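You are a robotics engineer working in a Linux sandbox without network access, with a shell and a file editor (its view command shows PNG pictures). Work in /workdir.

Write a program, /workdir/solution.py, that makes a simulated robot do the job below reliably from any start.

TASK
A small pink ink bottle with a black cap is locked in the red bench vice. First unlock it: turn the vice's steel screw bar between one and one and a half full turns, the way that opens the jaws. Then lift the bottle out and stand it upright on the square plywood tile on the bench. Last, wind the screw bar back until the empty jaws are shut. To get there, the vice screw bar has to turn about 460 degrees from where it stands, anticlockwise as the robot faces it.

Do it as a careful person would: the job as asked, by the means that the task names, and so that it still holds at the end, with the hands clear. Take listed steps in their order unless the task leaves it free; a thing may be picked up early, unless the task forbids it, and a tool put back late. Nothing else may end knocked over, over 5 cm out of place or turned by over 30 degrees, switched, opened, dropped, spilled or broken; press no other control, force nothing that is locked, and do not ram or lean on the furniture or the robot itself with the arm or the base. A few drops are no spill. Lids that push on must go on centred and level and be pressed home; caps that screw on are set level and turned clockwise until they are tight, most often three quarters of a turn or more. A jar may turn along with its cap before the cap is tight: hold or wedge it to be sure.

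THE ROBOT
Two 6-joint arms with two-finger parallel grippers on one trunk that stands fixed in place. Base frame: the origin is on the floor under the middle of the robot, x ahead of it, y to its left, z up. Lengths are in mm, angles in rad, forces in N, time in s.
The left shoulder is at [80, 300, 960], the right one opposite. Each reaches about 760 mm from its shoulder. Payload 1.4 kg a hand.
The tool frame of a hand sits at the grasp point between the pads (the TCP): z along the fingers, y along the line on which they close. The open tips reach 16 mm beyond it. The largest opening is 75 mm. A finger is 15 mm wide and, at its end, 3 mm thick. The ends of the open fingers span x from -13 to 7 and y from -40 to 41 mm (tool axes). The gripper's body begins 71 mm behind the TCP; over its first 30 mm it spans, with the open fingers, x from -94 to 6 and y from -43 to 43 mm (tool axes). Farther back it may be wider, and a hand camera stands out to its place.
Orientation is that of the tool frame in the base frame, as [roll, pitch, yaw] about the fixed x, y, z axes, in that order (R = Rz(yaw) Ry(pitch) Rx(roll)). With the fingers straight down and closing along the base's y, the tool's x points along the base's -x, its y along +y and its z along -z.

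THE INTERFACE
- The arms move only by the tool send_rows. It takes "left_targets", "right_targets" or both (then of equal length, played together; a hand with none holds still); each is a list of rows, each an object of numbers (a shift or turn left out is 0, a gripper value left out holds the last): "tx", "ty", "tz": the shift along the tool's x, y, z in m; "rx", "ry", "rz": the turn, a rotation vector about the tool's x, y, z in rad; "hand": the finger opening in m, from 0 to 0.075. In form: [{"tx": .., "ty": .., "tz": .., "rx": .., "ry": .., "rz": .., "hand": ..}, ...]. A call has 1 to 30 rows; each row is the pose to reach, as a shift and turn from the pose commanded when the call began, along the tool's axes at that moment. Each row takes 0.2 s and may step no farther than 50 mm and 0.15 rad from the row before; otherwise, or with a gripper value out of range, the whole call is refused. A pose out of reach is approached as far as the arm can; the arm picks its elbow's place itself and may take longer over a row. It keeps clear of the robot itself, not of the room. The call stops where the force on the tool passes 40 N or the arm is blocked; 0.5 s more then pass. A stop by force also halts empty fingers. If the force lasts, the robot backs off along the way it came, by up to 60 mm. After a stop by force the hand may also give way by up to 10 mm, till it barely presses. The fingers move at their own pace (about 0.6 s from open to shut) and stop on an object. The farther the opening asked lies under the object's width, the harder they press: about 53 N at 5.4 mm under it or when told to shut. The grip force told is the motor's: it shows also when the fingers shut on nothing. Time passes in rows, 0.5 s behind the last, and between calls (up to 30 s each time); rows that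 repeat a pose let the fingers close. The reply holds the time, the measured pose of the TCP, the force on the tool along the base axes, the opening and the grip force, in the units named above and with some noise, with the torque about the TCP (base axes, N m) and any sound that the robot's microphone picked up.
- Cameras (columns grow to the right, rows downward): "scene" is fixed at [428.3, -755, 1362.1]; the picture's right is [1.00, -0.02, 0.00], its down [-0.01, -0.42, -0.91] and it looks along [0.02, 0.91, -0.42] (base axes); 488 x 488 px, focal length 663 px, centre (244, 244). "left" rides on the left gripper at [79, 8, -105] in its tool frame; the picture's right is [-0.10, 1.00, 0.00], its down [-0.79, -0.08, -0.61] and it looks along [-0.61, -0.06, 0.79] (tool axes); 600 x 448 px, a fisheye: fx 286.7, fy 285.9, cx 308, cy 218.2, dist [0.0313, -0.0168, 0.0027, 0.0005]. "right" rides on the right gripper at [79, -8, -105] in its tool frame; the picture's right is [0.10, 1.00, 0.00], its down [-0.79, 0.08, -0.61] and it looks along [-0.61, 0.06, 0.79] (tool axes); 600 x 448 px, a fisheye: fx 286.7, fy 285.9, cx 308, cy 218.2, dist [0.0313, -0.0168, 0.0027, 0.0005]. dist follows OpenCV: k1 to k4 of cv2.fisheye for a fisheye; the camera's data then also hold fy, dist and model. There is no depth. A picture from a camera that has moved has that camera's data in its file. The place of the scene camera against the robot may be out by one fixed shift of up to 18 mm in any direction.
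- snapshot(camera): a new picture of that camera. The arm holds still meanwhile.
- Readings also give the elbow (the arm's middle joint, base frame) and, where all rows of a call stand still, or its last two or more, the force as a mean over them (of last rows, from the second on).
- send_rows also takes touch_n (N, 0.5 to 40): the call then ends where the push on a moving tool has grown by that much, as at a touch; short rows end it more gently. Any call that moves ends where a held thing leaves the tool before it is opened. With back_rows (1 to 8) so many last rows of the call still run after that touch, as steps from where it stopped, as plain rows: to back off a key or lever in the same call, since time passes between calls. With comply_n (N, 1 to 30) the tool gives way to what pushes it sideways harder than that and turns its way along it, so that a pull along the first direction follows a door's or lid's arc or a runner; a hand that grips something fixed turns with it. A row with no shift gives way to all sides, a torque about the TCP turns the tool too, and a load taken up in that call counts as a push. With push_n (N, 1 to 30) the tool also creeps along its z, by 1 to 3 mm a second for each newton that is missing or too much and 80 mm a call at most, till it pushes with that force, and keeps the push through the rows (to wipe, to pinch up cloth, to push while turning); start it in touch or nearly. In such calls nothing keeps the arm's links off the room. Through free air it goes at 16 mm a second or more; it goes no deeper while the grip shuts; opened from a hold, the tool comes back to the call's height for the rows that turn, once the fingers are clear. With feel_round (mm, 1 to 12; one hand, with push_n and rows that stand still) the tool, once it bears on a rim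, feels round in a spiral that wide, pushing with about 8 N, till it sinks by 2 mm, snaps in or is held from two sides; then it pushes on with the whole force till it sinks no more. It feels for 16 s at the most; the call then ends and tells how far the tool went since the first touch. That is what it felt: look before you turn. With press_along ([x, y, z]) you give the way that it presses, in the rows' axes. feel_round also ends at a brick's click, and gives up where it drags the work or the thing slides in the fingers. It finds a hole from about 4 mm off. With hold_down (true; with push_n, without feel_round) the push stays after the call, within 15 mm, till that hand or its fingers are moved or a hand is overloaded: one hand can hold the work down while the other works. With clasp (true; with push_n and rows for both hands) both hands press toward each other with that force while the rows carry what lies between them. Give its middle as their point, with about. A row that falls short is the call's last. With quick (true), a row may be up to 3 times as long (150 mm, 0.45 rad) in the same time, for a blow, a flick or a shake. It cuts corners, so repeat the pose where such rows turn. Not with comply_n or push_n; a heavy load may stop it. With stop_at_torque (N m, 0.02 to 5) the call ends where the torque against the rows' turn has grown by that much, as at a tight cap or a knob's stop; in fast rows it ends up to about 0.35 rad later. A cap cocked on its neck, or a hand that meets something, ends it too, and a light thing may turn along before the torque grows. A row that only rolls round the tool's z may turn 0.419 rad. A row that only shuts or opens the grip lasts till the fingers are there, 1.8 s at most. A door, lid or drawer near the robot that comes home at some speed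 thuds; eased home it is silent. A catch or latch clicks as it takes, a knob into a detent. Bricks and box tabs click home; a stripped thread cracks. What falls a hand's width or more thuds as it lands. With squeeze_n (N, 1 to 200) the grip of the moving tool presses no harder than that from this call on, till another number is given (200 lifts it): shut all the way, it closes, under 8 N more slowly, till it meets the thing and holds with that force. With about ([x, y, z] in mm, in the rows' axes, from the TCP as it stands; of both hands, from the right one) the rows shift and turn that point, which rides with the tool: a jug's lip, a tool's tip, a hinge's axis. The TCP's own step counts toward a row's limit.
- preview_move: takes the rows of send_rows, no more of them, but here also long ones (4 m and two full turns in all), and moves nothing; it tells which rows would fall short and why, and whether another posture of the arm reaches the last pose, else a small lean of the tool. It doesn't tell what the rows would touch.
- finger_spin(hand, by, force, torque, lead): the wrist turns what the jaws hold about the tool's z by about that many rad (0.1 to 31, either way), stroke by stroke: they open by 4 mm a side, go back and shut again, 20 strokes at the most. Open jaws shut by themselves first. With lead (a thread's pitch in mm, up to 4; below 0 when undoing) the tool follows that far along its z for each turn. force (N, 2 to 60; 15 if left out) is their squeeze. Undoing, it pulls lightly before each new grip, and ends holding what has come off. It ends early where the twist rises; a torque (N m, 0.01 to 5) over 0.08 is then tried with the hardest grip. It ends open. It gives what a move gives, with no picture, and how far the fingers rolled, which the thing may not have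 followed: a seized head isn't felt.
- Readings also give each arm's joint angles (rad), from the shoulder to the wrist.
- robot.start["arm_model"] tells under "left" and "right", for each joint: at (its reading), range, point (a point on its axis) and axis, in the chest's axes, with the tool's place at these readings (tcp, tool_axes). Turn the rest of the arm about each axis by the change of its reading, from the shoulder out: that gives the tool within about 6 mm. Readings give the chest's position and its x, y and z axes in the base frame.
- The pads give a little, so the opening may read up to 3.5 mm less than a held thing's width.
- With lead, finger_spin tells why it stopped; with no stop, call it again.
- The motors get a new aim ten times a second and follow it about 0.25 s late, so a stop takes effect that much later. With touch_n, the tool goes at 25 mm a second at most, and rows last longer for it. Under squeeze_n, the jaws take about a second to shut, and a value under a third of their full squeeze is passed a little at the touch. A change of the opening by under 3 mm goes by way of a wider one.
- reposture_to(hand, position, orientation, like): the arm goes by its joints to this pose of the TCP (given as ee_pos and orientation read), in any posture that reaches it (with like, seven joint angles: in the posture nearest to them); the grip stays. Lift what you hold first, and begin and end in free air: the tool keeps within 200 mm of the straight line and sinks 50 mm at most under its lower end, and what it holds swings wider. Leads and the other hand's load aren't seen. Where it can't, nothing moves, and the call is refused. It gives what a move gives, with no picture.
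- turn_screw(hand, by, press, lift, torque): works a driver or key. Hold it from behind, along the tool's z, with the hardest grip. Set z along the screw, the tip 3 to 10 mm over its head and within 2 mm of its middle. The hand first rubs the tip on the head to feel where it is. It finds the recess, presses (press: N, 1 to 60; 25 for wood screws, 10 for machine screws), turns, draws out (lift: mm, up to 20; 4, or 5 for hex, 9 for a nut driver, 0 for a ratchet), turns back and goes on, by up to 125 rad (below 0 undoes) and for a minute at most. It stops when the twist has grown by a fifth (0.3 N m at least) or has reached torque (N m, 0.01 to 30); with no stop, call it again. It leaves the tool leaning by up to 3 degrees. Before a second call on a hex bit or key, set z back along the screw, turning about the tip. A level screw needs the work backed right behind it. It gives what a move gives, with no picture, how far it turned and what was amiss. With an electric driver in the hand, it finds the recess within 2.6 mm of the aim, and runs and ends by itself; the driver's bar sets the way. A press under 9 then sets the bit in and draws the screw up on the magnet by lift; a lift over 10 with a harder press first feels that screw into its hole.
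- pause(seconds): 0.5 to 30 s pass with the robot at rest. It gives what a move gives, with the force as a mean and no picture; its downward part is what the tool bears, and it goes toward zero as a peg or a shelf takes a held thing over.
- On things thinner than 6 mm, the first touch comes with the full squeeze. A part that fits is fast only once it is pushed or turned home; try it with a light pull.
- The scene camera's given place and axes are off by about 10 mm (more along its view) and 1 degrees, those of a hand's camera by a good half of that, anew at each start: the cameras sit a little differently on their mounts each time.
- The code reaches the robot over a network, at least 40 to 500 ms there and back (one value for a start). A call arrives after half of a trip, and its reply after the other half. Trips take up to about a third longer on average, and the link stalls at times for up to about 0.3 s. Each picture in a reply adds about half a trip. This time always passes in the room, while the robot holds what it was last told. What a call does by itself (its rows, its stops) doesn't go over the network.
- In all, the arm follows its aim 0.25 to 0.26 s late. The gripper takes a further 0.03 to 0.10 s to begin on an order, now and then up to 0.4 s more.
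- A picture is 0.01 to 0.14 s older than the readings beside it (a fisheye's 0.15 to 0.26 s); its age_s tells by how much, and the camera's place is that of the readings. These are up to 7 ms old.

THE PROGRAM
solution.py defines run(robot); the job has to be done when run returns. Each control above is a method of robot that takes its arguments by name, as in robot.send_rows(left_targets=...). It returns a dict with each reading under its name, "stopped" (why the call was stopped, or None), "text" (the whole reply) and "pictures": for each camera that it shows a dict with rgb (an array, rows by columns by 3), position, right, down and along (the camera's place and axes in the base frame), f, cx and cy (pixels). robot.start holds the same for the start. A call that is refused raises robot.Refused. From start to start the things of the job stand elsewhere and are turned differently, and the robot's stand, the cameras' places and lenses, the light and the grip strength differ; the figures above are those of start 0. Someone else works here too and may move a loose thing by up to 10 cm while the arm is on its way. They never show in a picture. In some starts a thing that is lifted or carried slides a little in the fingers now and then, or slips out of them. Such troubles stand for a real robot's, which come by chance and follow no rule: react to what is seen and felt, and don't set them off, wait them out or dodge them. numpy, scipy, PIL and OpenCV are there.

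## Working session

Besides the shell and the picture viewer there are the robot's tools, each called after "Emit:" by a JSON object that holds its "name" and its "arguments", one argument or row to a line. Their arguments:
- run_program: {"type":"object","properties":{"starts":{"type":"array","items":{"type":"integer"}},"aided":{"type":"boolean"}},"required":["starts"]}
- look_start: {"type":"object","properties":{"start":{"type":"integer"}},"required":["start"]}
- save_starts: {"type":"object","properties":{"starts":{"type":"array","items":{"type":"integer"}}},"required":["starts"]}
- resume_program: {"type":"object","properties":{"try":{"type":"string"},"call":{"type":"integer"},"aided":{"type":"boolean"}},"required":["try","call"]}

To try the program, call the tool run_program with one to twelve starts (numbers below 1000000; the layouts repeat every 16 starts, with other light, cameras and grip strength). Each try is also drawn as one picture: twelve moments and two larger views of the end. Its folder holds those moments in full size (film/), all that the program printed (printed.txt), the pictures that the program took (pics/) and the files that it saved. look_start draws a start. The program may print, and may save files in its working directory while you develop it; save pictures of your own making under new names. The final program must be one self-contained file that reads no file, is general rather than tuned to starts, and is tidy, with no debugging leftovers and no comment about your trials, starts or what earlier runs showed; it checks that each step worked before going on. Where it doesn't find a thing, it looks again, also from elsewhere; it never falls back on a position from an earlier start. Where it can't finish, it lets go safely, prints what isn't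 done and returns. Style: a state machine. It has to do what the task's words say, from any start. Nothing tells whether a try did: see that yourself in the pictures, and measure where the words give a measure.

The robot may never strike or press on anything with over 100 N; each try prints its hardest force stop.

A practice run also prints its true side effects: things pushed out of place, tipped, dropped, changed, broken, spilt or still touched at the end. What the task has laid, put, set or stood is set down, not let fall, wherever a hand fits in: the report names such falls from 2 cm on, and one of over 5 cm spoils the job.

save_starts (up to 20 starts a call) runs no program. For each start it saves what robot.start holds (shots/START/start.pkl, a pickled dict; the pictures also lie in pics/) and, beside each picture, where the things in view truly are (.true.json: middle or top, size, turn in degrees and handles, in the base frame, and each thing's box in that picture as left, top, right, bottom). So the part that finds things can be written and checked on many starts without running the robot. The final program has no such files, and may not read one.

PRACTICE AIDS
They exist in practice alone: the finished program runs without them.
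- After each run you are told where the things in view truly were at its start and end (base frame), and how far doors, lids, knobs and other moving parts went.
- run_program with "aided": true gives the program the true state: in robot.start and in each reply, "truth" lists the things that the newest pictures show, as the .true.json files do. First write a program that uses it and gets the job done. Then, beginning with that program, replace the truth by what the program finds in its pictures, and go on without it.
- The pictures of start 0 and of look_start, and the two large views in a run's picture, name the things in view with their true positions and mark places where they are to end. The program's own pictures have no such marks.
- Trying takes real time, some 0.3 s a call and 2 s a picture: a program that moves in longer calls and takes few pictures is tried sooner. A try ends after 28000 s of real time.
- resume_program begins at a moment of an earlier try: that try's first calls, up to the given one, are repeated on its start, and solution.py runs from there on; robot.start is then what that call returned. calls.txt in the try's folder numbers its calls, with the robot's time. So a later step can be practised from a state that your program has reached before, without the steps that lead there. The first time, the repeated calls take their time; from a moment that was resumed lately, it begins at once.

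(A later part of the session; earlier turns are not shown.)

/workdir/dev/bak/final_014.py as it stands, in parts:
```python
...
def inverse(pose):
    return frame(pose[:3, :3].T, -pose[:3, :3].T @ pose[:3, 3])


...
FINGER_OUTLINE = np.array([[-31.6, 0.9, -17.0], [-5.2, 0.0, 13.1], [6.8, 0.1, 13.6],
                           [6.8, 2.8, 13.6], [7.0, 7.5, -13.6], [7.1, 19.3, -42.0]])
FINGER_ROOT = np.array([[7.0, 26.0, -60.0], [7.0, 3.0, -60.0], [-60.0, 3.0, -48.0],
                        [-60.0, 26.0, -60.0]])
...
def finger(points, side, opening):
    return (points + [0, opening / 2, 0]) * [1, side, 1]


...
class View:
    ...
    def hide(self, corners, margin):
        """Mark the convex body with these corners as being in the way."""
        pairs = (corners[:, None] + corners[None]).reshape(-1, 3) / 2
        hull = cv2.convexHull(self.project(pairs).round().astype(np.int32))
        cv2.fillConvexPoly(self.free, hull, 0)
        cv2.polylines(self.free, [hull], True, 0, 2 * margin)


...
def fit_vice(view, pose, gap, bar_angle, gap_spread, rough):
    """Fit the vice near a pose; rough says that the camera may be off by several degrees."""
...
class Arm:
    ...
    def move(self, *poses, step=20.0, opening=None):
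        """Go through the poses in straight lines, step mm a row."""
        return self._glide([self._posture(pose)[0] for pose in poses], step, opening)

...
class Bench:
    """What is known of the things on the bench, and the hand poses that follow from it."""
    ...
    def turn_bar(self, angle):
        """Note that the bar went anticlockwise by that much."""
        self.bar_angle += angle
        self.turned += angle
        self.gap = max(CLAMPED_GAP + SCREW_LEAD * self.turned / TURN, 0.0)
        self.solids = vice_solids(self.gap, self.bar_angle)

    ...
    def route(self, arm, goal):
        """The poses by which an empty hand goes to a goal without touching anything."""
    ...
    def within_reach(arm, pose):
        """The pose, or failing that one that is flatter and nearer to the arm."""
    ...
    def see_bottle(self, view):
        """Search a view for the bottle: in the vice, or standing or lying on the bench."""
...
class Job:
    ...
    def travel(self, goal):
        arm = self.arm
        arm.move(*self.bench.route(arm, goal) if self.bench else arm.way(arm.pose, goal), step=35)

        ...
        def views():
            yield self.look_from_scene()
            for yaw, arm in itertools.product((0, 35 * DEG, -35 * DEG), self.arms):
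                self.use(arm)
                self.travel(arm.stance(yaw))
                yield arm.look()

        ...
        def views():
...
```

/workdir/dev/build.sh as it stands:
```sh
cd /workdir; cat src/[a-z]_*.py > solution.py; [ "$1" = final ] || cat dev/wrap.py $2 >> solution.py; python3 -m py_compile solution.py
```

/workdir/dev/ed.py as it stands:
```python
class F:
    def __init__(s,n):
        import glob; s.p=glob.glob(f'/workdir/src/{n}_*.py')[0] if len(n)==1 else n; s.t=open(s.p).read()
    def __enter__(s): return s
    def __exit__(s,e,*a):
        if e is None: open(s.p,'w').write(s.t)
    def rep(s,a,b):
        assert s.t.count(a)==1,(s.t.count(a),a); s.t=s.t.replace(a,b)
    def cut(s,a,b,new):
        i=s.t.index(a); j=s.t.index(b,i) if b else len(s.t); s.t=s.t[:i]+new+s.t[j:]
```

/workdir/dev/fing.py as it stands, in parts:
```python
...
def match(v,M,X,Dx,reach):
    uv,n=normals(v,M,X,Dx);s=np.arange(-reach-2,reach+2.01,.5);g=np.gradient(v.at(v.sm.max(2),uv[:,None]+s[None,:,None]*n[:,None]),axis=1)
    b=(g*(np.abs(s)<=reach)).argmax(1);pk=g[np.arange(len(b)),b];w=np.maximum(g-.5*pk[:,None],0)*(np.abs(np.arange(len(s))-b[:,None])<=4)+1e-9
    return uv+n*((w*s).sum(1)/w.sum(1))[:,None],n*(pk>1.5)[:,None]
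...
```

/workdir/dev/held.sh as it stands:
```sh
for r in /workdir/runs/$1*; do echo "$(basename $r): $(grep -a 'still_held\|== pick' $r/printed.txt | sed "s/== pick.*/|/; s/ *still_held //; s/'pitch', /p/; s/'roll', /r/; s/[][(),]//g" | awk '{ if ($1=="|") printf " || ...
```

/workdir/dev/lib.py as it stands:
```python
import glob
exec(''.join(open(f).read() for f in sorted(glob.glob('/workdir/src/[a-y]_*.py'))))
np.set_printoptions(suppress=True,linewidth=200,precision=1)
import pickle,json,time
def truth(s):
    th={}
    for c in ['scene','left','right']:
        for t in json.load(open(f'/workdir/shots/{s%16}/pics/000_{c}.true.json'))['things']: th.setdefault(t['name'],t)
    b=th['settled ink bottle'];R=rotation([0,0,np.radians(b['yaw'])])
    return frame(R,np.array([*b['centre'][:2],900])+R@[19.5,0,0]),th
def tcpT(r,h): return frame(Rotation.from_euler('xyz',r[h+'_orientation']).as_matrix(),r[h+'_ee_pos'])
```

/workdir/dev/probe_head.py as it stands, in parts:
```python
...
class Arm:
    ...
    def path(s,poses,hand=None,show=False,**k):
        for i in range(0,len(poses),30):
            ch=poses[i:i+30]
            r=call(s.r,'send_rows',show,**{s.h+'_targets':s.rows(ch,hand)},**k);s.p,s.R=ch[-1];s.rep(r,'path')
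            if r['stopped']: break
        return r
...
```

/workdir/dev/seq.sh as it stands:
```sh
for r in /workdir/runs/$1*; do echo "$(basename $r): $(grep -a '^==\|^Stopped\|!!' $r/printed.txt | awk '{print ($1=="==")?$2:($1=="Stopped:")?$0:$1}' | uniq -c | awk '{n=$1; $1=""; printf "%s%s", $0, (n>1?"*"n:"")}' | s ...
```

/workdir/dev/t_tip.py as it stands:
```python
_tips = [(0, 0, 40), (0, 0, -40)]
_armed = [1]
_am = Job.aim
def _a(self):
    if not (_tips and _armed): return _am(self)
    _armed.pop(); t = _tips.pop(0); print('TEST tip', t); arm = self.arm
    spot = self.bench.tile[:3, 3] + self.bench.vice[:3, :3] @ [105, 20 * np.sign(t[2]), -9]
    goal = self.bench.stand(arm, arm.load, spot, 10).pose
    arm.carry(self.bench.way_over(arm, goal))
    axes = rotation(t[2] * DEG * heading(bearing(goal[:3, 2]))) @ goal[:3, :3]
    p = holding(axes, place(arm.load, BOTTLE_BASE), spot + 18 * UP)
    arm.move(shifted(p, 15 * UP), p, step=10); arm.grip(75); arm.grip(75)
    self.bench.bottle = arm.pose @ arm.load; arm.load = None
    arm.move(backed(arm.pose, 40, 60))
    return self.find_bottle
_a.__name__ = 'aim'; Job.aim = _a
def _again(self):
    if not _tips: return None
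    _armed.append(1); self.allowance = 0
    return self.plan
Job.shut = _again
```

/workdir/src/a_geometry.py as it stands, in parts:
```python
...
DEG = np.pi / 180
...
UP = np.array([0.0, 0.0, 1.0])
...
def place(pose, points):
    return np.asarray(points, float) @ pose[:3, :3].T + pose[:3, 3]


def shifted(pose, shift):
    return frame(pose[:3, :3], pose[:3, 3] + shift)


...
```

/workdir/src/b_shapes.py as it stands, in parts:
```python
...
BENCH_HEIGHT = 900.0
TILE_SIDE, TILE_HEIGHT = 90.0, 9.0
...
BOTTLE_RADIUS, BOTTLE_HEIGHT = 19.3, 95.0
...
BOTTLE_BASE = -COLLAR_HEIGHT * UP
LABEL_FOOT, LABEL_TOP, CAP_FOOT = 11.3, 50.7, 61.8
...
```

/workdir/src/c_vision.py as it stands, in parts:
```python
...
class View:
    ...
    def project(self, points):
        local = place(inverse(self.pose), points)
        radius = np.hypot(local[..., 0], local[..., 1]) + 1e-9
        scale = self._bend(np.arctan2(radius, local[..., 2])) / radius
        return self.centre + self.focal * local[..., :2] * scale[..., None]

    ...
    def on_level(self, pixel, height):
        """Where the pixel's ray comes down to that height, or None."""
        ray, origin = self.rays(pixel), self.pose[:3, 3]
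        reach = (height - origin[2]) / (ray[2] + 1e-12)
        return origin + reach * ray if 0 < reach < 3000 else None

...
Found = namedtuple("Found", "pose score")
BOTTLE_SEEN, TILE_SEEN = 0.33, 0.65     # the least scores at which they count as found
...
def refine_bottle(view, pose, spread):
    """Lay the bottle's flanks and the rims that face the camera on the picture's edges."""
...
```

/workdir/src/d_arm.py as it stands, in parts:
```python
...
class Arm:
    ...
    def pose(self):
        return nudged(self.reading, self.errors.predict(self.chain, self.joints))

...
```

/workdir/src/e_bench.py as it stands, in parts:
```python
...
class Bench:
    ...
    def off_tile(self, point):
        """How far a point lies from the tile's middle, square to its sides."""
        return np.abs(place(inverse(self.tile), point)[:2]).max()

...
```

View /workdir/dev/z.png

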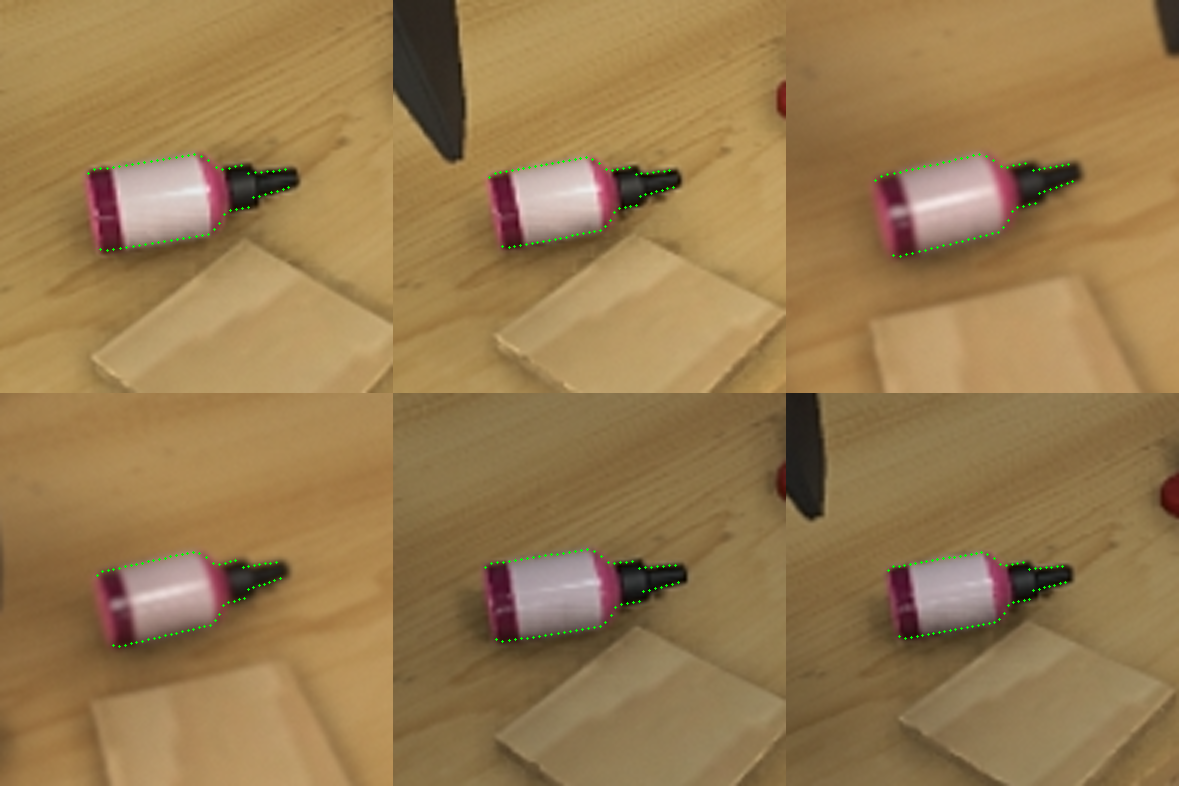

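```bash
cd /workdir/dev && export OMP_NUM_THREADS=1 && python3 - <<'E'
from ed import F
with F('e') as f:
    f.rep("""        spread = [15, 15, 10, DEG, DEG, 10 * DEG]
        return Found(refine_bottle(view, found.pose, spread), found.score)
""","""        pose = refine_bottle(view, found.pose, [15, 15, 10, DEG, DEG, 10 * DEG])
        return Found(pose if pose[2, 2] > 0.5 else self.laid_down(view, pose), found.score)

    def laid_down(self, view, pose):
        \"\"\"A lying bottle's pose, moved along the line of sight until it rests on something.\"\"\"
        middle = place(pose, BOTTLE_BASE + LABEL_TOP / 2 * UP)
        low, high = (view.on_level(view.project(middle), BENCH_HEIGHT + BOTTLE_RADIUS + step)
                     for step in (0, TILE_HEIGHT))
        if low is None or high is None:
            return pose
        on_tile = self.tile is not None and self.off_tile(high) < TILE_SIDE / 2
        return shifted(pose, (high if on_tile else low) - middle)
""")
E
python3 ly2.py 017_start4:left:88:90 017_start7:left:92:94 017_start20:left:87:89; cd ..; sh dev/build.sh dev dev/t_tip.py
```

```text
017_start4 88 0.97 0.54 [565.7 393.6 919.3] -71 0.0 [569.0, 396.0, 919.0] 19.0
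017_start4 90 0.93 0.52 [566.2 394.6 919.3] -71 0.0 [569.0, 396.0, 919.0] 19.0
017_start7 92 0.95 0.43 [579.1 494.2 919.3] -53 -0.0 [582.0, 495.0, 919.0] 37.0
017_start7 94 0.91 0.4 [579.8 495.1 919.2] -53 -0.0 [582.0, 495.0, 919.0] 37.0
017_start20 87 0.98 0.61 [562.8 393.8 919.3] -74 0.0 [567.0, 396.0, 919.0] 16.0
017_start20 89 0.94 0.58 [564.  394.9 919.3] -74 0.0 [567.0, 396.0, 919.0] 16.0
```

Emit:
{"name": "run_program", "arguments": {
  "starts": [4,7,20],
  "aided": true
}}

```text
start 4: the program ran to its end; ended at 320 s after 225 calls; force stops 1, the hardest at 40 N; side effects: none; picture: runs/018_start4/film.png
truly, at the start (base frame, mm): vice screw bar middle [574.0, 79.0, 946.0], turned to 2340.0 degrees (shut 0.0, open 200.0); settled ink bottle middle [638.0, 143.0, 1010.0], turned 45.0 degrees; plywood tile middle [491.0, 364.0, 904.0], turned 143.0 degrees; new ball bearing middle [408.0, 521.0, 906.0], turned -45.0 degrees; vice jaw middle [627.0, 132.0, 970.0], slid to 39.0 (shut 0.0, open 80.0); damp filament spool middle [704.0, -577.0, 932.0], turned -135.0 degrees
truly, at the end (base frame, mm): vice screw bar middle [569.0, 74.0, 946.0], turned to 2800.8 degrees (shut 0.0, open 200.0); settled ink bottle middle [484.0, 365.0, 956.0], turned 92.0 degrees; plywood tile middle [490.0, 364.0, 904.0], turned 143.0 degrees; new ball bearing middle [408.0, 521.0, 906.0], turned -45.0 degrees; vice jaw middle [621.0, 126.0, 970.0], slid to 46.7 (shut 0.0, open 80.0); damp filament spool middle [704.0, -577.0, 932.0], turned -135.0 degrees
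truly, parts that move: vice screw bar turns from 0 (shut) to 200 (open) degrees: 2340 at the start, 2340 to 2800.8 on the way, 2800.8 at the end; vice jaw slides from 0 (shut) to 80 (open) mm: 39 at the start, 39 to 46.7 on the way, 46.7 at the end

start 7: the program ran to its end; ended at 235 s after 143 calls; force stops 0; side effects: none; picture: runs/018_start7/film.png
truly, at the start (base frame, mm): vice screw bar middle [609.0, 114.0, 946.0], turned to 2340.0 degrees (shut 0.0, open 200.0); settled ink bottle middle [674.0, 179.0, 1010.0], turned 45.0 degrees; plywood tile middle [494.0, 456.0, 904.0], turned -146.0 degrees; new ball bearing middle [455.0, 569.0, 906.0], turned -45.0 degrees; vice jaw middle [662.0, 167.0, 970.0], slid to 39.0 (shut 0.0, open 80.0); damp filament spool middle [740.0, -542.0, 932.0], turned -135.0 degrees
truly, at the end (base frame, mm): vice screw bar middle [604.0, 109.0, 946.0], turned to 2801.1 degrees (shut 0.0, open 200.0); settled ink bottle middle [498.0, 456.0, 956.0], turned 125.0 degrees; plywood tile middle [494.0, 456.0, 904.0], turned -146.0 degrees; new ball bearing middle [455.0, 569.0, 906.0], turned -45.0 degrees; vice jaw middle [657.0, 162.0, 970.0], slid to 46.7 (shut 0.0, open 80.0); resin beaker middle [379.0, -832.0, 970.0], turned -135.0 degrees; damp filament spool middle [740.0, -542.0, 932.0], turned -135.0 degrees
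truly, parts that move: vice screw bar turns from 0 (shut) to 200 (open) degrees: 2340 at the start, 2340 to 2801.1 on the way, 2801.1 at the end; vice jaw slides from 0 (shut) to 80 (open) mm: 39 at the start, 39 to 46.7 on the way, 46.7 at the end

start 20: the program ran to its end; ended at 322 s after 224 calls; force stops 0; side effects: none; picture: runs/018_start20/film.png
truly, at the start (base frame, mm): vice screw bar middle [574.0, 79.0, 946.0], turned to 2340.0 degrees (shut 0.0, open 200.0); settled ink bottle middle [638.0, 143.0, 1010.0], turned 45.0 degrees; plywood tile middle [491.0, 364.0, 904.0], turned 143.0 degrees; new ball bearing middle [408.0, 521.0, 906.0], turned -45.0 degrees; vice jaw middle [627.0, 132.0, 970.0], slid to 39.0 (shut 0.0, open 80.0); damp filament spool middle [704.0, -577.0, 932.0], turned -135.0 degrees
truly, at the end (base frame, mm): vice screw bar middle [569.0, 74.0, 946.0], turned to 2800.5 degrees (shut 0.0, open 200.0); settled ink bottle middle [490.0, 363.0, 956.0], turned -29.0 degrees; plywood tile middle [491.0, 363.0, 904.0], turned 142.0 degrees; new ball bearing middle [408.0, 521.0, 906.0], turned -45.0 degrees; vice jaw middle [621.0, 126.0, 970.0], slid to 46.7 (shut 0.0, open 80.0)
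truly, parts that move: vice screw bar turns from 0 (shut) to 200 (open) degrees: 2340 at the start, 2340 to 2800.5 on the way, 2800.5 at the end; vice jaw slides from 0 (shut) to 80 (open) mm: 39 at the start, 39 to 46.7 on the way, 46.7 at the end
```

```bash
cd /workdir && sh dev/seq.sh 018; sh dev/held.sh 018; for s in 4 7; do echo "--- $s"; sed -n '/TEST tip/,$p' runs/018_start$s/printed.txt | grep -v '^ *$' | grep -v fit_vice | sed "s/'//g; s/, / /g; s/\.0\b//g" | cut -c1-150 > /tmp/o$s.txt; done; grep -B14 -A12 '!!' /tmp/o4.txt | head -70; echo; tail -32 /tmp/o7.txt
```

```text
018_start20:  unlock*3 c_unlocked f_bottle f_tile plan pick carry c_tile f_bottle f_tile plan pick carry c_tile aim set_down c_placed plan pick carry c_tile f_bottle f_tile plan pick !![179] !![182] carry c_tile aim set_down c_placed
018_start4:  unlock*3 c_unlocked f_bottle f_tile plan pick carry c_tile f_bottle f_tile plan pick carry c_tile aim set_down c_placed plan pick carry c_tile f_bottle f_tile plan pick !![173] carry c_tile aim set_down c_placed
018_start7:  unlock*3 c_unlocked f_bottle f_tile plan pick carry c_tile f_bottle f_tile plan pick carry c_tile aim set_down c_placed plan Stopped: the bottle or the tile is out of reach. Not done: stand the bottle on the tile; shut the vice. !![141]
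018_start20:  || [19 x5 z2 p25]  || [20 x2 z10 p15] [20 x2 z9 p16] [20 x2 z9 p15]  || [19 x5 z2 p25]  || [20 x5 z4 p24] [20 x4 z6 p23] [20 x5 z4 p22] 
018_start4:  || [19 x4 z3 p27]  || [20 x3 z5 p25] [20 x2 z9 p22] [20 x3 z6 p22]  || [20 x2 z4 p23]  || [20 x2 z6 p25] [20 x2 z6 p25] [20 x3 z5 p25] 
018_start7:  || [20 x1 z5 p23]  || [19 x2 z11 p22] [19 x3 z11 p21] [19 x3 z10 p20] 
--- 4
--- 7
  [168l] (bottle [545 485 919] 90) (d tile [489 364 904] 0)
      find_tile 1.11 [462. 364. 909.]
== plan t 240.1 cpu 37 (turned 458) left
      grasp left ([507.6 508 922] yaw -41 pitch 65.1)
      grasp right None
      stand left (([456.2 363 981.1] yaw 9 pitch 29) 4)
      stand right (([440.2 327.3 983] yaw 59 pitch 11.5) 19)
  [170l] (bottle [545 485 919] 90) (d tile [489 364 904] 0)
      find_tile 1.12 [461. 363. 909.]
== pick t 244.5 cpu 40 (turned 458) left
  [172l] (bottle [545 485 919] 90) (d tile [489 364 904] 0)
      see_bottle 0.66 ([508.4 505.8 919.4] yaw 117 pitch -0.2)
      grasp left ([506.3 509 922.1] yaw -41 pitch 65.2)
      route 17 -42
  !![173] {stopped: stopped in row 16 (left hand): the force on the tool passed its limit at 40 N (the readings are from after the stop); the commande
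  [174l] (bottle [541 490 919] 90) (d tile [489 364 904] 0)
      see_bottle 0.65 ([499 504.8 920.1] yaw 134 pitch -1)
      grasp left ([496.3 507.5 922.8] yaw -46 pitch 68)
      route 6 14
  [176l] (bottle [541 490 919] 90) (d tile [489 364 904] 0)
      see_bottle 0.64 ([499.1 505.8 919.7] yaw 134 pitch -0.5)
      grasp left ([496.4 508.5 922.4] yaw -46 pitch 67.5)
      settle [-1.3 -1.5 -6.7 -0.8  0.6  0. ] z 948.8
      settle [-0.3  0.2  1.1 -0.   0.2 -0. ] z 923.5
      grip 19.5 ([496.6 508.7 924] yaw -46 pitch 67.3)
      settle [-1.4 -0.9 -2.2  0.2  0.9 -0. ] z 1010.2
== carry t 271.6 cpu 43 (turned 458) left

      grasp left ([567.5 486.3 922] yaw 66 pitch 53.1)
      settle [-0.7  0.1 -1.5 -0.   0.6  0. ] z 950.5
      settle [ 1.  -1.5  5.3  0.2 -0.6 -0.2] z 927.3
      grip 19.4 ([567.8 487.5 926.4] yaw 65 pitch 53)
      settle [-0.6 -0.6 -1.1 -0.3  0.3  0.1] z 1010.9
== carry t 183.3 cpu 27 (turned 459) left
  [110l] (bottle [498 467 1002] 90) (d tile [494 456 904] 0)
      still_held 19.4 ([2.1 -0.3 11] pitch 22 roll 3)
      stand left (([462.8 464.9 983.2] yaw 22 pitch 22.4) 4)
== check_tile t 201.6 cpu 28 (turned 459) left
  [124l] (bottle [436 430 980] 4) (d tile [494 456 904] 0)
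      find_tile 0.96 [472. 471. 909.]
== aim t 201.6 cpu 29 (turned 459) left
  [125l] (bottle [436 430 980] 4) (d tile [494 456 904] 0)
      still_held 19.3 ([2.6 -0.1 10.6] pitch 21 roll 2)
      stand left (([463.2 464.8 983.2] yaw 22 pitch 20.8) 4)
      settle [ 1.2  0.4 -1.6  0.1  0.1  0.2] z 999.6
== set_down t 206.8 cpu 29 (turned 459) left
      sink True ([472 468.1 983.6] yaw 22 pitch 17.7) base [484.1 473.  910. ]
  [134l] (bottle [496 455 957] 3) (d tile [494 456 904] 0)
      still_held 19.3 ([2.9 -0 10.4] pitch 20 roll 1)
== check_placed t 220.2 cpu 30 (turned 459) left
  [139l] (bottle [498 456 956] 0) (d tile [494 456 904] 0)
      see_bottle 0.58 ([570.9 511.5 919.3] yaw 23 pitch -0)
      find_tile 0.84 [476. 474. 909.]
== plan t 224.5 cpu 31 (turned 459) left
      grasp left None
      grasp right None
      stand left (([470 471.6 981.1] yaw 23 pitch 29) 4)
      stand right None
Stopped: the bottle or the tile is out of reach. Not done: stand the bottle on the tile; shut the vice.
  !![141] {left hand out of reach approached as far as the arm can: row 4 (row 4: joint 4 at its end (1 is at the shoulder); short by 16 mm and 0 rad)
```

```bash
cd /workdir && diff <(sed -n '/^def bottle_pattern/,/^def refine_bottle/p' dev/bak/final_014.py) <(sed -n '/^def bottle_pattern/,/^def refine_bottle/p' src/c_vision.py); grep -a '!!' runs/018_start20/printed.txt | cut -c1-220; cd dev; python3 - <<'E'
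from lib import *
L=pickle.load(open('/workdir/runs/018_start4/log.pkl','rb'))
for i in (171,173,175): print(i,L[i][2]['left_ee_pos'],L[i][2]['left_joint angles'])
E
cat td3.py | head -40
```

```text
2,3c2,3
<     """Points (across, toward the eye, up) on and round the bottle, with a weight for each
<     of pinkness, darkness and wood."""
---
>     """Points (across, toward the eye, up) on and round the bottle, and their weights for
>     pinkness, darkness and wood: as seen from the cap's end, and from the base's."""
12,13c12,17
<     pink = inside & ~cap & ((height < LABEL_FOOT) | (height > LABEL_TOP))
<     beside_pink = ~pink & ((height < LABEL_FOOT + 6) | (height > LABEL_TOP - 6))
---
>     bands = inside & ~cap & ((height < LABEL_FOOT) | (height > LABEL_TOP))
>     base = (np.abs(across) < 1) & (height < LABEL_FOOT)
>     low, high = height < LABEL_FOOT + 6, (height > LABEL_TOP - 6) & (height < CAP_FOOT + 4)
>     weights = [np.c_[0.6 * contrast(pink, near & ~pink),
>                      0.25 * contrast(cap & inside, cap & ~inside), 0.15 * contrast(~inside, inside)]
>                for pink, near in ((bands, low | high), (base, height < LABEL_TOP - 15))]
15,17c19
<     return points + BOTTLE_BASE, np.c_[0.6 * contrast(pink, beside_pink & (height < CAP_FOOT + 4)),
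<                                        0.25 * contrast(cap & inside, cap & ~inside),
<                                        0.15 * contrast(~inside, inside)]
---
>     return points + BOTTLE_BASE, np.array(weights)
27c29
<     pattern, weights = pattern[pattern[:, 2] > lowest], weights[pattern[:, 2] > lowest]
---
>     pattern, weights = pattern[pattern[:, 2] > lowest], weights[:, pattern[:, 2] > lowest]
31c33,34
<         across = unit(np.cross(axes, view.pose[:3, 3] - collars))
---
>         to_eye = unit(view.pose[:3, 3] - collars)
>         across = unit(np.cross(axes, to_eye))
33,34c36,38
<         votes = (sample(maps, view.project(points)) * weights).sum((1, 2))
<         return votes / np.maximum(weights, 0).sum()
---
>         from_base = ((axes * to_eye).sum(1) < -0.5).astype(int)
>         votes = (sample(maps, view.project(points)) * weights[from_base]).sum((1, 2))
>         return votes / np.maximum(weights[0], 0).sum()
  !![179] {'left hand out of reach, approached as far as the arm can': 'row 1 (row 1: joint 4 at its end (1 is at the shoulder); short by 4.0 mm and 0.035 rad)'}
  !![182] {'left hand out of reach, approached as far as the arm can': 'row 2 (row 2: joint 4 at its end (1 is at the shoulder); short by 3.0 mm and 0.035 rad)'}
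171 [467.0, 432.3, 1056.9] [-0.321, 0.354, 0.0, 1.131, 1.154, 1.566, 0.038]
173 [521.8, 507.5, 934.7] [-0.628, 1.061, 0.0, 0.524, 1.471, 1.155, 1.129]
175 [520.5, 525.4, 959.4] [-0.658, 0.981, 0.0, 0.576, 1.52, 1.183, 1.682]
from td import *
import sys
rows=[]
for n,(v,t) in enumerate(tile_views(sys.argv[1])):
    if n%int(sys.argv[2]): continue
    b=Bench(t['vice']); c=t['true'][:3,3]
    d=lambda p: np.linalg.norm(p-c,axis=-1)
    a=find_tile(v,c,30,lambda p,y:b.on_top(p,35)-1.0-5*(d(p)>25))
    f=find_tile(v,c,150,lambda p,y:b.on_top(p,35)-1.0-5*(d(p)<40))
    low=v.pose[2,3]<1060
    e=(np.linalg.norm(a.pose[:3,3]-c),wrapped(bearing(a.pose[:3,0])-bearing(t['true'][:3,0]),TURN/4)/DEG) if a.pose is not None else (99,99)
    rows.append((t['name'],'scene' if t['cam']=='scene' else 'low' if low else 'high',a.score,f.score,*e))
for k in ('high','low','scene'):
    R=[r for r in rows if r[1]==k]; A=np.array([r[2:] for r in R]); 
    if not R: continue
    np.set_printoptions(precision=2)
    print(k,len(R),'true',np.percentile(A[:,0],[0,10,50]),'false',np.percentile(A[:,1],[50,90,100]),'err',np.percentile(A[:,2],[50,90,100]),'yaw',np.percentile(abs(A[:,3]),[50,90,100]))
    for r in sorted(R,key=lambda r:r[2]-r[3])[:5]: print('   ',r[0],np.array(r[2:]))
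```

```bash
cd /workdir/dev && export OMP_NUM_THREADS=1 && python3 - <<'E'
from ed import F
old=open('bak/final_014.py').read()
seg=old[old.index('def bottle_pattern'):old.index('def refine_bottle')]
with F('c') as f: f.cut('def bottle_pattern','def refine_bottle',seg)
with F('z') as f:
    f.rep("""        arm = self.arm
        arm.move(*self.bench.route(""","""        arm, goal = self.arm, Bench.within_reach(self.arm, goal)
        arm.move(*self.bench.route(""")
E
cat > sl.py <<'E'
import lib
from lib import *
import sys,data,glob,os
rec=[]
_fb=lib.fit_bottle
def fb(*a,**k):
    r=_fb(*a,**k); rec.append(r.score); return r
lib.fit_bottle=fb
rows=[]
for d in sorted(sum([glob.glob('/workdir/runs/'+p) for p in sys.argv[1:]],[])):
    run=os.path.basename(d)
    TL=pickle.load(open(d+'/tiles.pkl','rb'))
    if not TL: continue
    V=TL[0]['vice']; Vt=truth(int(run.split('start')[1]))[0]
    txt=open(d+'/printed.txt').read().split('\n'); ids=[]
    import re
    for l in txt:
        m=re.match(r'  \[(\d+)([lr])\]',l)
        if m: cur=int(m[1])
        if 'see_bottle' in l: ids.append(cur)
    for side in ('left','right'):
        for i,(v,T,l,tr) in data.views(run,side).items():
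            if i not in ids or 'bottle' not in tr: continue
            b=Bench(V); b.tile=TL[-1]['tile']; b.turn_bar(458*DEG)
            for s in (1,-1): v.hide(finger(np.vstack([FINGER_OUTLINE, FINGER_ROOT]), s, l[side+'_finger_gap']), 5)
            v.pose=T@v.pose
            fs=[fit_vice(v,V,g,b.bar_angle,0.3,True) for g in (b.gap,0)]; k=np.argmax([f.matched for f in fs]); f=fs[k]
            if k: b.turn_bar(-2800*DEG)
            if f.share<0.6 or f.matched<120: continue
            v.pose=V@inverse(f.pose)@v.pose
            rec.clear(); r=b.see_bottle(v); c=tr['bottle']['centre']
            kind='vice' if c[2]>1000 else 'stand' if c[2]>940 else 'lie'
            e=place(Vt@inverse(V)@r.pose,-20.5*UP)-c
            rows.append((kind,run,i,*rec,np.linalg.norm(e)))
np.set_printoptions(precision=2)
for k,j in (('stand',0),('lie',1),('vice',2)):
    R=[r for r in rows if r[0]==k]
    if not R: continue
    A=np.array([r[3:] for r in R]); print(k,len(R),'min',A.min(0),'med',np.median(A,0),'max',A.max(0))
    for r in sorted(R,key=lambda r:r[3+j]-max(np.delete(r[3:6],j)))[:4]: print('   ',r[1:3],np.array(r[3:]))
E
python3 sl.py '013*' > /tmp/a.txt & python3 sl.py '018*' '015*' '012*' > /tmp/b.txt; wait; cat /tmp/a.txt /tmp/b.txt
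```

```text
stand 32 min [ 0.43  0.21 -0.02  0.78] med [0.59 0.24 0.02 2.2 ] max [ 0.66  0.3   0.12 14.13]
    ('013_start1', 262) [ 0.43  0.23  0.   11.99]
    ('013_start4', 262) [0.49 0.22 0.   4.19]
    ('013_start6', 263) [0.49 0.21 0.02 7.88]
    ('013_start7', 308) [ 0.49  0.21 -0.01 14.13]
vice 24 min [0.17 0.   0.42 0.54] med [0.19 0.15 0.62 1.45] max [0.3  0.21 0.78 4.45]
    ('013_start4', 47) [0.18 0.11 0.42 2.84]
    ('013_start7', 47) [0.17 0.14 0.44 3.57]
    ('013_start1', 47) [0.23 0.17 0.56 1.35]
    ('013_start10', 56) [0.18 0.14 0.55 1.4 ]
stand 85 min [ 0.51  0.11 -0.07  0.35] med [0.63 0.25 0.03 2.51] max [ 0.71  0.33  0.19 10.54]
    ('015_start3', 219) [0.53 0.27 0.15 1.83]
    ('012_start5', 97) [0.57 0.31 0.04 0.62]
    ('012_start0', 125) [0.59 0.31 0.1  6.19]
    ('012_start24', 89) [0.54 0.25 0.01 3.76]
lie 17 min [ 0.06  0.09 -0.06  2.42] med [0.12 0.51 0.01 4.66] max [  0.25   0.68   0.09 351.06]
    ('015_start15', 148) [  0.2    0.22   0.   341.17]
    ('015_start15', 150) [  0.25   0.27   0.02 344.56]
    ('015_start15', 155) [  0.06   0.09   0.05 349.37]
    ('015_start15', 152) [  0.22   0.26  -0.   330.11]
vice 24 min [0.15 0.   0.39 0.61] med [0.19 0.15 0.63 1.37] max [0.26 0.21 0.81 3.84]
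    ('018_start4', 47) [0.15 0.11 0.39 2.8 ]
    ('018_start7', 47) [0.16 0.12 0.43 2.59]
    ('012_start1', 47) [0.22 0.17 0.53 1.07]
    ('018_start20', 47) [0.17 0.14 0.49 2.18]
```

```bash
cd /workdir/dev && python3 - <<'E'
from ed import F
with F('e') as f:
    f.rep("if found.score < BOTTLE_SEEN or in_vice.score > max(found.score - 0.2, BOTTLE_SEEN):","if found.score < max(in_vice.score, BOTTLE_SEEN):")
E
cd .. && sh dev/build.sh
```

```text
(no output)
```

Emit:
{"name": "run_program", "arguments": {
  "starts": [34,35,36,37,38,39,40,41,42,43,44,45],
  "aided": true
}}

```text
start 34: the program ran to its end; ended at 395 s after 247 calls; force stops 0; side effects: none; picture: runs/019_start34/film.png
truly, at the start (base frame, mm): vice screw bar middle [512.0, -300.0, 946.0], turned to 2340.0 degrees (shut 0.0, open 200.0); settled ink bottle middle [603.0, -300.0, 1010.0], turned 0.0 degrees; plywood tile middle [732.0, -83.0, 904.0], turned 164.0 degrees; damp filament spool middle [140.0, -856.0, 932.0], turned -180.0 degrees; new filament spool middle [440.0, -826.0, 932.0], turned -180.0 degrees; new ball bearing middle [766.0, 239.0, 906.0], turned -90.0 degrees
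truly, at the end (base frame, mm): vice screw bar middle [551.0, -300.0, 946.0], turned to -0.0 degrees (shut 0.0, open 200.0); settled ink bottle middle [727.0, -82.0, 956.0], turned 17.0 degrees; plywood tile middle [732.0, -83.0, 904.0], turned 164.0 degrees; vice jaw middle [626.0, -300.0, 970.0], slid to -0.0 (shut 0.0, open 80.0)
truly, parts that move: vice screw bar turns from 0 (shut) to 200 (open) degrees: 2340 at the start, -0 to 2800.1 on the way, -0 at the end; vice jaw slides from 0 (shut) to 80 (open) mm: 39 at the start, 0 to 46.7 on the way, -0 at the end

start 35: the program ran to its end; ended at 399 s after 256 calls; force stops 0; side effects: none; picture: runs/019_start35/film.png
truly, at the start (base frame, mm): vice screw bar middle [512.0, -300.0, 946.0], turned to 2340.0 degrees (shut 0.0, open 200.0); settled ink bottle middle [603.0, -300.0, 1010.0], turned 0.0 degrees; plywood tile middle [657.0, 8.0, 904.0], turned -179.0 degrees; new filament spool middle [440.0, -826.0, 932.0], turned -180.0 degrees; new ball bearing middle [766.0, 202.0, 906.0], turned -90.0 degrees
truly, at the end (base frame, mm): vice screw bar middle [551.0, -300.0, 946.0], turned to -0.0 degrees (shut 0.0, open 200.0); settled ink bottle middle [658.0, 7.0, 956.0], turned 27.0 degrees; plywood tile middle [657.0, 8.0, 904.0], turned -179.0 degrees; vice jaw middle [626.0, -300.0, 970.0], slid to -0.0 (shut 0.0, open 80.0)
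truly, parts that move: vice screw bar turns from 0 (shut) to 200 (open) degrees: 2340 at the start, -0 to 2800.2 on the way, -0 at the end; vice jaw slides from 0 (shut) to 80 (open) mm: 39 at the start, 0 to 46.7 on the way, -0 at the end

start 36: the program ran to its end; ended at 474 s after 266 calls; force stops 0; side effects: none; picture: runs/019_start36/film.png
truly, at the start (base frame, mm): vice screw bar middle [574.0, 79.0, 946.0], turned to 2340.0 degrees (shut 0.0, open 200.0); settled ink bottle middle [638.0, 143.0, 1010.0], turned 45.0 degrees; plywood tile middle [491.0, 364.0, 904.0], turned 143.0 degrees; new ball bearing middle [408.0, 521.0, 906.0], turned -45.0 degrees; vice jaw middle [627.0, 132.0, 970.0], slid to 39.0 (shut 0.0, open 80.0); damp filament spool middle [704.0, -577.0, 932.0], turned -135.0 degrees
truly, at the end (base frame, mm): vice screw bar middle [602.0, 107.0, 946.0], turned to -0.0 degrees (shut 0.0, open 200.0); settled ink bottle middle [488.0, 366.0, 956.0], turned 71.0 degrees; plywood tile middle [491.0, 364.0, 904.0], turned 143.0 degrees; new ball bearing middle [408.0, 521.0, 906.0], turned -45.0 degrees; vice jaw middle [654.0, 160.0, 970.0], slid to 0.0 (shut 0.0, open 80.0); damp filament spool middle [704.0, -577.0, 932.0], turned -135.0 degrees
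truly, parts that move: vice screw bar turns from 0 (shut) to 200 (open) degrees: 2340 at the start, -0 to 2800.4 on the way, -0 at the end; vice jaw slides from 0 (shut) to 80 (open) mm: 39 at the start, 0 to 46.7 on the way, 0 at the end

start 37: the program ran to its end; ended at 462 s after 301 calls; force stops 0; side effects: none; picture: runs/019_start37/film.png
truly, at the start (base frame, mm): vice screw bar middle [612.0, -200.0, 946.0], turned to 2340.0 degrees (shut 0.0, open 200.0); settled ink bottle middle [703.0, -200.0, 1010.0], turned 0.0 degrees; plywood tile middle [821.0, 152.0, 904.0], turned 177.0 degrees; vice jaw middle [687.0, -200.0, 970.0], slid to 39.0 (shut 0.0, open 80.0)
truly, at the end (base frame, mm): vice screw bar middle [651.0, -200.0, 946.0], turned to -0.0 degrees (shut 0.0, open 200.0); settled ink bottle middle [809.0, 155.0, 956.0], turned 29.0 degrees; plywood tile middle [821.0, 152.0, 904.0], turned 177.0 degrees; damp filament spool middle [240.0, -756.0, 932.0], turned -180.0 degrees; new filament spool middle [540.0, -726.0, 932.0], turned -180.0 degrees
truly, parts that move: vice screw bar turns from 0 (shut) to 200 (open) degrees: 2340 at the start, -0 to 2800 on the way, -0 at the end; vice jaw slides from 0 (shut) to 80 (open) mm: 39 at the start, -0 to 46.7 on the way, 0 at the end

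start 38: the program ran to its end; ended at 436 s after 264 calls; force stops 0; side effects: none; picture: runs/019_start38/film.png
truly, at the start (base frame, mm): vice screw bar middle [574.0, -62.0, 946.0], turned to 2340.0 degrees (shut 0.0, open 200.0); settled ink bottle middle [638.0, 2.0, 1010.0], turned 45.0 degrees; plywood tile middle [670.0, 242.0, 904.0], turned -153.0 degrees; new ball bearing middle [486.0, 385.0, 906.0], turned -45.0 degrees; vice jaw middle [627.0, -9.0, 970.0], slid to 39.0 (shut 0.0, open 80.0)
truly, at the end (base frame, mm): vice screw bar middle [602.0, -35.0, 946.0], turned to -0.0 degrees (shut 0.0, open 200.0); settled ink bottle middle [671.0, 244.0, 956.0], turned 69.0 degrees; plywood tile middle [670.0, 242.0, 904.0], turned -153.0 degrees; new ball bearing middle [486.0, 385.0, 906.0], turned -45.0 degrees
truly, parts that move: vice screw bar turns from 0 (shut) to 200 (open) degrees: 2340 at the start, -0 to 2802.5 on the way, -0 at the end; vice jaw slides from 0 (shut) to 80 (open) mm: 39 at the start, -0 to 46.7 on the way, 0 at the end

start 39: the program ran to its end; ended at 436 s after 267 calls; force stops 0; side effects: none; picture: runs/019_start39/film.png
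truly, at the start (base frame, mm): vice screw bar middle [609.0, 114.0, 946.0], turned to 2340.0 degrees (shut 0.0, open 200.0); settled ink bottle middle [674.0, 179.0, 1010.0], turned 45.0 degrees; plywood tile middle [494.0, 456.0, 904.0], turned -146.0 degrees; new ball bearing middle [455.0, 569.0, 906.0], turned -45.0 degrees; vice jaw middle [662.0, 167.0, 970.0], slid to 39.0 (shut 0.0, open 80.0); damp filament spool middle [740.0, -542.0, 932.0], turned -135.0 degrees
truly, at the end (base frame, mm): vice screw bar middle [637.0, 142.0, 946.0], turned to -0.0 degrees (shut 0.0, open 200.0); settled ink bottle middle [497.0, 458.0, 956.0], turned 76.0 degrees; plywood tile middle [494.0, 456.0, 904.0], turned -146.0 degrees; new ball bearing middle [455.0, 569.0, 906.0], turned -45.0 degrees; vice jaw middle [690.0, 195.0, 970.0], slid to 0.0 (shut 0.0, open 80.0)
truly, parts that move: vice screw bar turns from 0 (shut) to 200 (open) degrees: 2340 at the start, -0 to 2801.1 on the way, -0 at the end; vice jaw slides from 0 (shut) to 80 (open) mm: 39 at the start, -0 to 46.7 on the way, 0 at the end

start 40: the program ran to its end; ended at 483 s after 285 calls; force stops 0; side effects: none; picture: runs/019_start40/film.png
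truly, at the start (base frame, mm): vice screw bar middle [512.0, -300.0, 946.0], turned to 2340.0 degrees (shut 0.0, open 200.0); settled ink bottle middle [603.0, -300.0, 1010.0], turned 0.0 degrees; plywood tile middle [781.0, 16.0, 904.0], turned 91.0 degrees; damp filament spool middle [140.0, -856.0, 932.0], turned -180.0 degrees; new filament spool middle [440.0, -826.0, 932.0], turned -180.0 degrees
truly, at the end (base frame, mm): vice screw bar middle [551.0, -300.0, 946.0], turned to -0.0 degrees (shut 0.0, open 200.0); settled ink bottle middle [767.0, 26.0, 956.0], turned 31.0 degrees; plywood tile middle [781.0, 16.0, 904.0], turned 91.0 degrees; vice jaw middle [626.0, -300.0, 970.0], slid to -0.0 (shut 0.0, open 80.0)
truly, parts that move: vice screw bar turns from 0 (shut) to 200 (open) degrees: 2340 at the start, -0 to 2799.1 on the way, -0 at the end; vice jaw slides from 0 (shut) to 80 (open) mm: 39 at the start, -0 to 46.7 on the way, -0 at the end

start 41: the program ran to its end; ended at 426 s after 275 calls; force stops 0; side effects: none; picture: runs/019_start41/film.png
truly, at the start (base frame, mm): vice screw bar middle [462.0, -300.0, 946.0], turned to 2340.0 degrees (shut 0.0, open 200.0); settled ink bottle middle [553.0, -300.0, 1010.0], turned 0.0 degrees; plywood tile middle [706.0, -117.0, 904.0], turned -31.0 degrees; vice jaw middle [537.0, -300.0, 970.0], slid to 39.0 (shut 0.0, open 80.0); new ball bearing middle [716.0, 182.0, 906.0], turned -90.0 degrees
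truly, at the end (base frame, mm): vice screw bar middle [501.0, -300.0, 946.0], turned to -0.0 degrees (shut 0.0, open 200.0); settled ink bottle middle [704.0, -115.0, 956.0], turned 10.0 degrees; plywood tile middle [706.0, -117.0, 904.0], turned -31.0 degrees; vice jaw middle [576.0, -300.0, 970.0], slid to -0.0 (shut 0.0, open 80.0)
truly, parts that move: vice screw bar turns from 0 (shut) to 200 (open) degrees: 2340 at the start, -0 to 2794.8 on the way, -0 at the end; vice jaw slides from 0 (shut) to 80 (open) mm: 39 at the start, 0 to 46.6 on the way, -0 at the end

start 42: the program ran to its end; ended at 396 s after 268 calls; force stops 0; side effects: none; picture: runs/019_start42/film.png
truly, at the start (base frame, mm): vice screw bar middle [562.0, -350.0, 946.0], turned to 2340.0 degrees (shut 0.0, open 200.0); settled ink bottle middle [653.0, -350.0, 1010.0], turned 0.0 degrees; plywood tile middle [699.0, 25.0, 904.0], turned -86.0 degrees; damp filament spool middle [190.0, -906.0, 932.0], turned -180.0 degrees; new filament spool middle [490.0, -876.0, 932.0], turned -180.0 degrees; new ball bearing middle [816.0, 259.0, 906.0], turned -90.0 degrees
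truly, at the end (base frame, mm): vice screw bar middle [601.0, -350.0, 946.0], turned to -0.0 degrees (shut 0.0, open 200.0); settled ink bottle middle [696.0, 24.0, 956.0], turned 33.0 degrees; plywood tile middle [700.0, 25.0, 904.0], turned -86.0 degrees; vice jaw middle [676.0, -350.0, 970.0], slid to -0.0 (shut 0.0, open 80.0)
truly, parts that move: vice screw bar turns from 0 (shut) to 200 (open) degrees: 2340 at the start, -0 to 2800.3 on the way, -0 at the end; vice jaw slides from 0 (shut) to 80 (open) mm: 39 at the start, 0 to 46.7 on the way, -0 at the end

start 43: the program ran to its end; ended at 515 s after 302 calls; force stops 0; side effects: none; picture: runs/019_start43/film.png
truly, at the start (base frame, mm): vice screw bar middle [562.0, -150.0, 946.0], turned to 2340.0 degrees (shut 0.0, open 200.0); settled ink bottle middle [653.0, -150.0, 1010.0], turned 0.0 degrees; plywood tile middle [695.0, 258.0, 904.0], turned 40.0 degrees; vice jaw middle [637.0, -150.0, 970.0], slid to 39.0 (shut 0.0, open 80.0); new filament spool middle [490.0, -676.0, 932.0], turned -180.0 degrees; new ball bearing middle [816.0, 340.0, 906.0], turned -90.0 degrees
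truly, at the end (base frame, mm): vice screw bar middle [601.0, -150.0, 946.0], turned to -0.0 degrees (shut 0.0, open 200.0); settled ink bottle middle [692.0, 257.0, 956.0], turned 36.0 degrees; plywood tile middle [695.0, 258.0, 904.0], turned 40.0 degrees; new filament spool middle [490.0, -676.0, 932.0], turned -180.0 degrees; damp filament spool middle [190.0, -706.0, 932.0], turned -180.0 degrees; vice jaw middle [676.0, -150.0, 970.0], slid to 0.0 (shut 0.0, open 80.0)
truly, parts that move: vice screw bar turns from 0 (shut) to 200 (open) degrees: 2340 at the start, -0 to 2797.7 on the way, -0 at the end; vice jaw slides from 0 (shut) to 80 (open) mm: 39 at the start, 0 to 46.6 on the way, 0 at the end

start 44: the program ran to its end; ended at 405 s after 254 calls; force stops 0; side effects: none; picture: runs/019_start44/film.png
truly, at the start (base frame, mm): vice screw bar middle [462.0, -300.0, 946.0], turned to 2340.0 degrees (shut 0.0, open 200.0); settled ink bottle middle [553.0, -300.0, 1010.0], turned 0.0 degrees; plywood tile middle [683.0, 147.0, 904.0], turned 16.0 degrees; vice jaw middle [537.0, -300.0, 970.0], slid to 39.0 (shut 0.0, open 80.0); new ball bearing middle [716.0, 320.0, 906.0], turned -90.0 degrees
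truly, at the end (base frame, mm): vice screw bar middle [501.0, -300.0, 946.0], turned to -0.0 degrees (shut 0.0, open 200.0); settled ink bottle middle [684.0, 147.0, 956.0], turned 39.0 degrees; plywood tile middle [683.0, 147.0, 904.0], turned 16.0 degrees; vice jaw middle [576.0, -300.0, 970.0], slid to -0.0 (shut 0.0, open 80.0); new filament spool middle [390.0, -826.0, 932.0], turned -180.0 degrees
truly, parts that move: vice screw bar turns from 0 (shut) to 200 (open) degrees: 2340 at the start, -0 to 2797.8 on the way, -0 at the end; vice jaw slides from 0 (shut) to 80 (open) mm: 39 at the start, -0 to 46.6 on the way, -0 at the end

start 45: the program ran to its end; ended at 405 s after 257 calls; force stops 0; side effects: none; picture: runs/019_start45/film.png
truly, at the start (base frame, mm): vice screw bar middle [462.0, -300.0, 946.0], turned to 2340.0 degrees (shut 0.0, open 200.0); settled ink bottle middle [553.0, -300.0, 1010.0], turned 0.0 degrees; plywood tile middle [775.0, -22.0, 904.0], turned -132.0 degrees; vice jaw middle [537.0, -300.0, 970.0], slid to 39.0 (shut 0.0, open 80.0); new ball bearing middle [761.0, 130.0, 906.0], turned -90.0 degrees
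truly, at the end (base frame, mm): vice screw bar middle [501.0, -300.0, 946.0], turned to -0.0 degrees (shut 0.0, open 200.0); settled ink bottle middle [766.0, -25.0, 956.0], turned 22.0 degrees; plywood tile middle [775.0, -22.0, 904.0], turned -132.0 degrees; vice jaw middle [576.0, -300.0, 970.0], slid to -0.0 (shut 0.0, open 80.0)
truly, parts that move: vice screw bar turns from 0 (shut) to 200 (open) degrees: 2340 at the start, -0 to 2798.8 on the way, -0 at the end; vice jaw slides from 0 (shut) to 80 (open) mm: 39 at the start, 0 to 46.6 on the way, -0 at the end
```

```bash
cd /workdir; sh dev/seq.sh 019; sh dev/held.sh 019; sh dev/build.sh final; cp solution.py dev/bak/final_019.py; awk 'length>100{print FILENAME": "FNR}' src/*.py
```

```text
019_start34:  unlock*3 c_unlocked f_bottle f_tile plan pick carry c_tile aim set_down c_placed shut*16 c_shut c_placed
019_start35:  unlock*3 c_unlocked f_bottle f_tile plan pick carry c_tile aim set_down c_placed shut*16 c_shut c_placed
019_start36:  unlock*3 c_unlocked f_bottle f_tile plan pick carry c_tile aim set_down c_placed shut*16 c_shut c_placed
019_start37:  unlock*3 c_unlocked f_bottle f_tile plan pick carry aim set_down c_placed plan pick carry c_tile aim set_down c_placed shut*16 c_shut c_placed
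019_start38:  unlock*3 c_unlocked f_bottle f_tile plan pick carry c_tile aim set_down c_placed shut*16 c_shut c_placed
019_start39:  unlock*3 c_unlocked f_bottle f_tile plan pick carry c_tile aim set_down c_placed shut*16 !![242] c_shut c_placed
019_start40:  unlock*3 c_unlocked f_bottle f_tile plan pick carry aim set_down c_placed plan pick carry c_tile aim set_down c_placed shut*16 c_shut c_placed
019_start41:  unlock*3 c_unlocked f_bottle f_tile plan pick !![63] carry f_bottle f_tile plan pick carry c_tile aim set_down c_placed shut*16 c_shut c_placed
019_start42:  unlock*3 c_unlocked f_bottle f_tile plan pick carry c_tile aim set_down c_placed shut*16 c_shut c_placed
019_start43:  unlock*3 c_unlocked f_bottle f_tile plan pick carry aim carry aim set_down c_placed plan pick carry c_tile aim set_down c_placed shut*16 c_shut c_placed
019_start44:  unlock*3 c_unlocked f_bottle f_tile plan pick carry c_tile aim set_down c_placed shut*13 !![205] shut*3 c_shut c_placed
019_start45:  unlock*3 c_unlocked f_bottle f_tile plan pick carry c_tile aim set_down c_placed shut*16 c_shut c_placed
019_start34:  || [9 x20 z11 p24] [9 x20 z10 p25] [9 x21 z10 p24] 
019_start35:  || [19 x3 z3 p25] [19 x4 z3 p24] [19 x4 z3 p23] 
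019_start36:  || [20 x2 z2 p24] [20 x2 z2 p24] [20 x2 z3 p22] 
019_start37:  || [19 x4 z1 p28] [19 x5 z1 p27] [19 x5 z1 p27]  || [20 x2 z5 p20] [20 x2 z5 p20] [20 x2 z5 p21] 
019_start38:  || [8 x30 z17 p24] [8 x30 z18 p24] [8 x30 z17 p24] 
019_start39:  || [20 x3 z4 p26] [20 x3 z4 p26] [20 x3 z4 p25] 
019_start40:  || [19 x5 z2 p31] [19 x6 z2 p30] [19 x6 z2 p30]  || [20 x3 z2 p31] [20 x3 z2 p31] [20 x4 z1 p32] 
019_start41:  || [75 x0 z0 ]  || [20 x4 z3 p25] [20 x4 z3 p24] [20 x4 z3 p23] 
019_start42:  || [19 x6 z2 p22] [19 x6 z1 p24] [19 x6 z1 p24] 
019_start43:  || [20 x4 z2 p32] [20 x4 z2 p31] [20 x4 z2 p31] [20 x4 z2 p31] [20 x4 z2 p30]  || [20 x3 z1 p22] [20 x3 z1 p22] [20 x3 z0 p23] 
019_start44:  || [9 x28 z24 p31] [9 x28 z24 p31] [9 x29 z24 p31] 
019_start45:  || [20 x4 z1 p31] [20 x4 z2 p30] [20 x4 z1 p30] 
src/c_vision.py: 362
src/c_vision.py: 372
src/d_arm.py: 229
```

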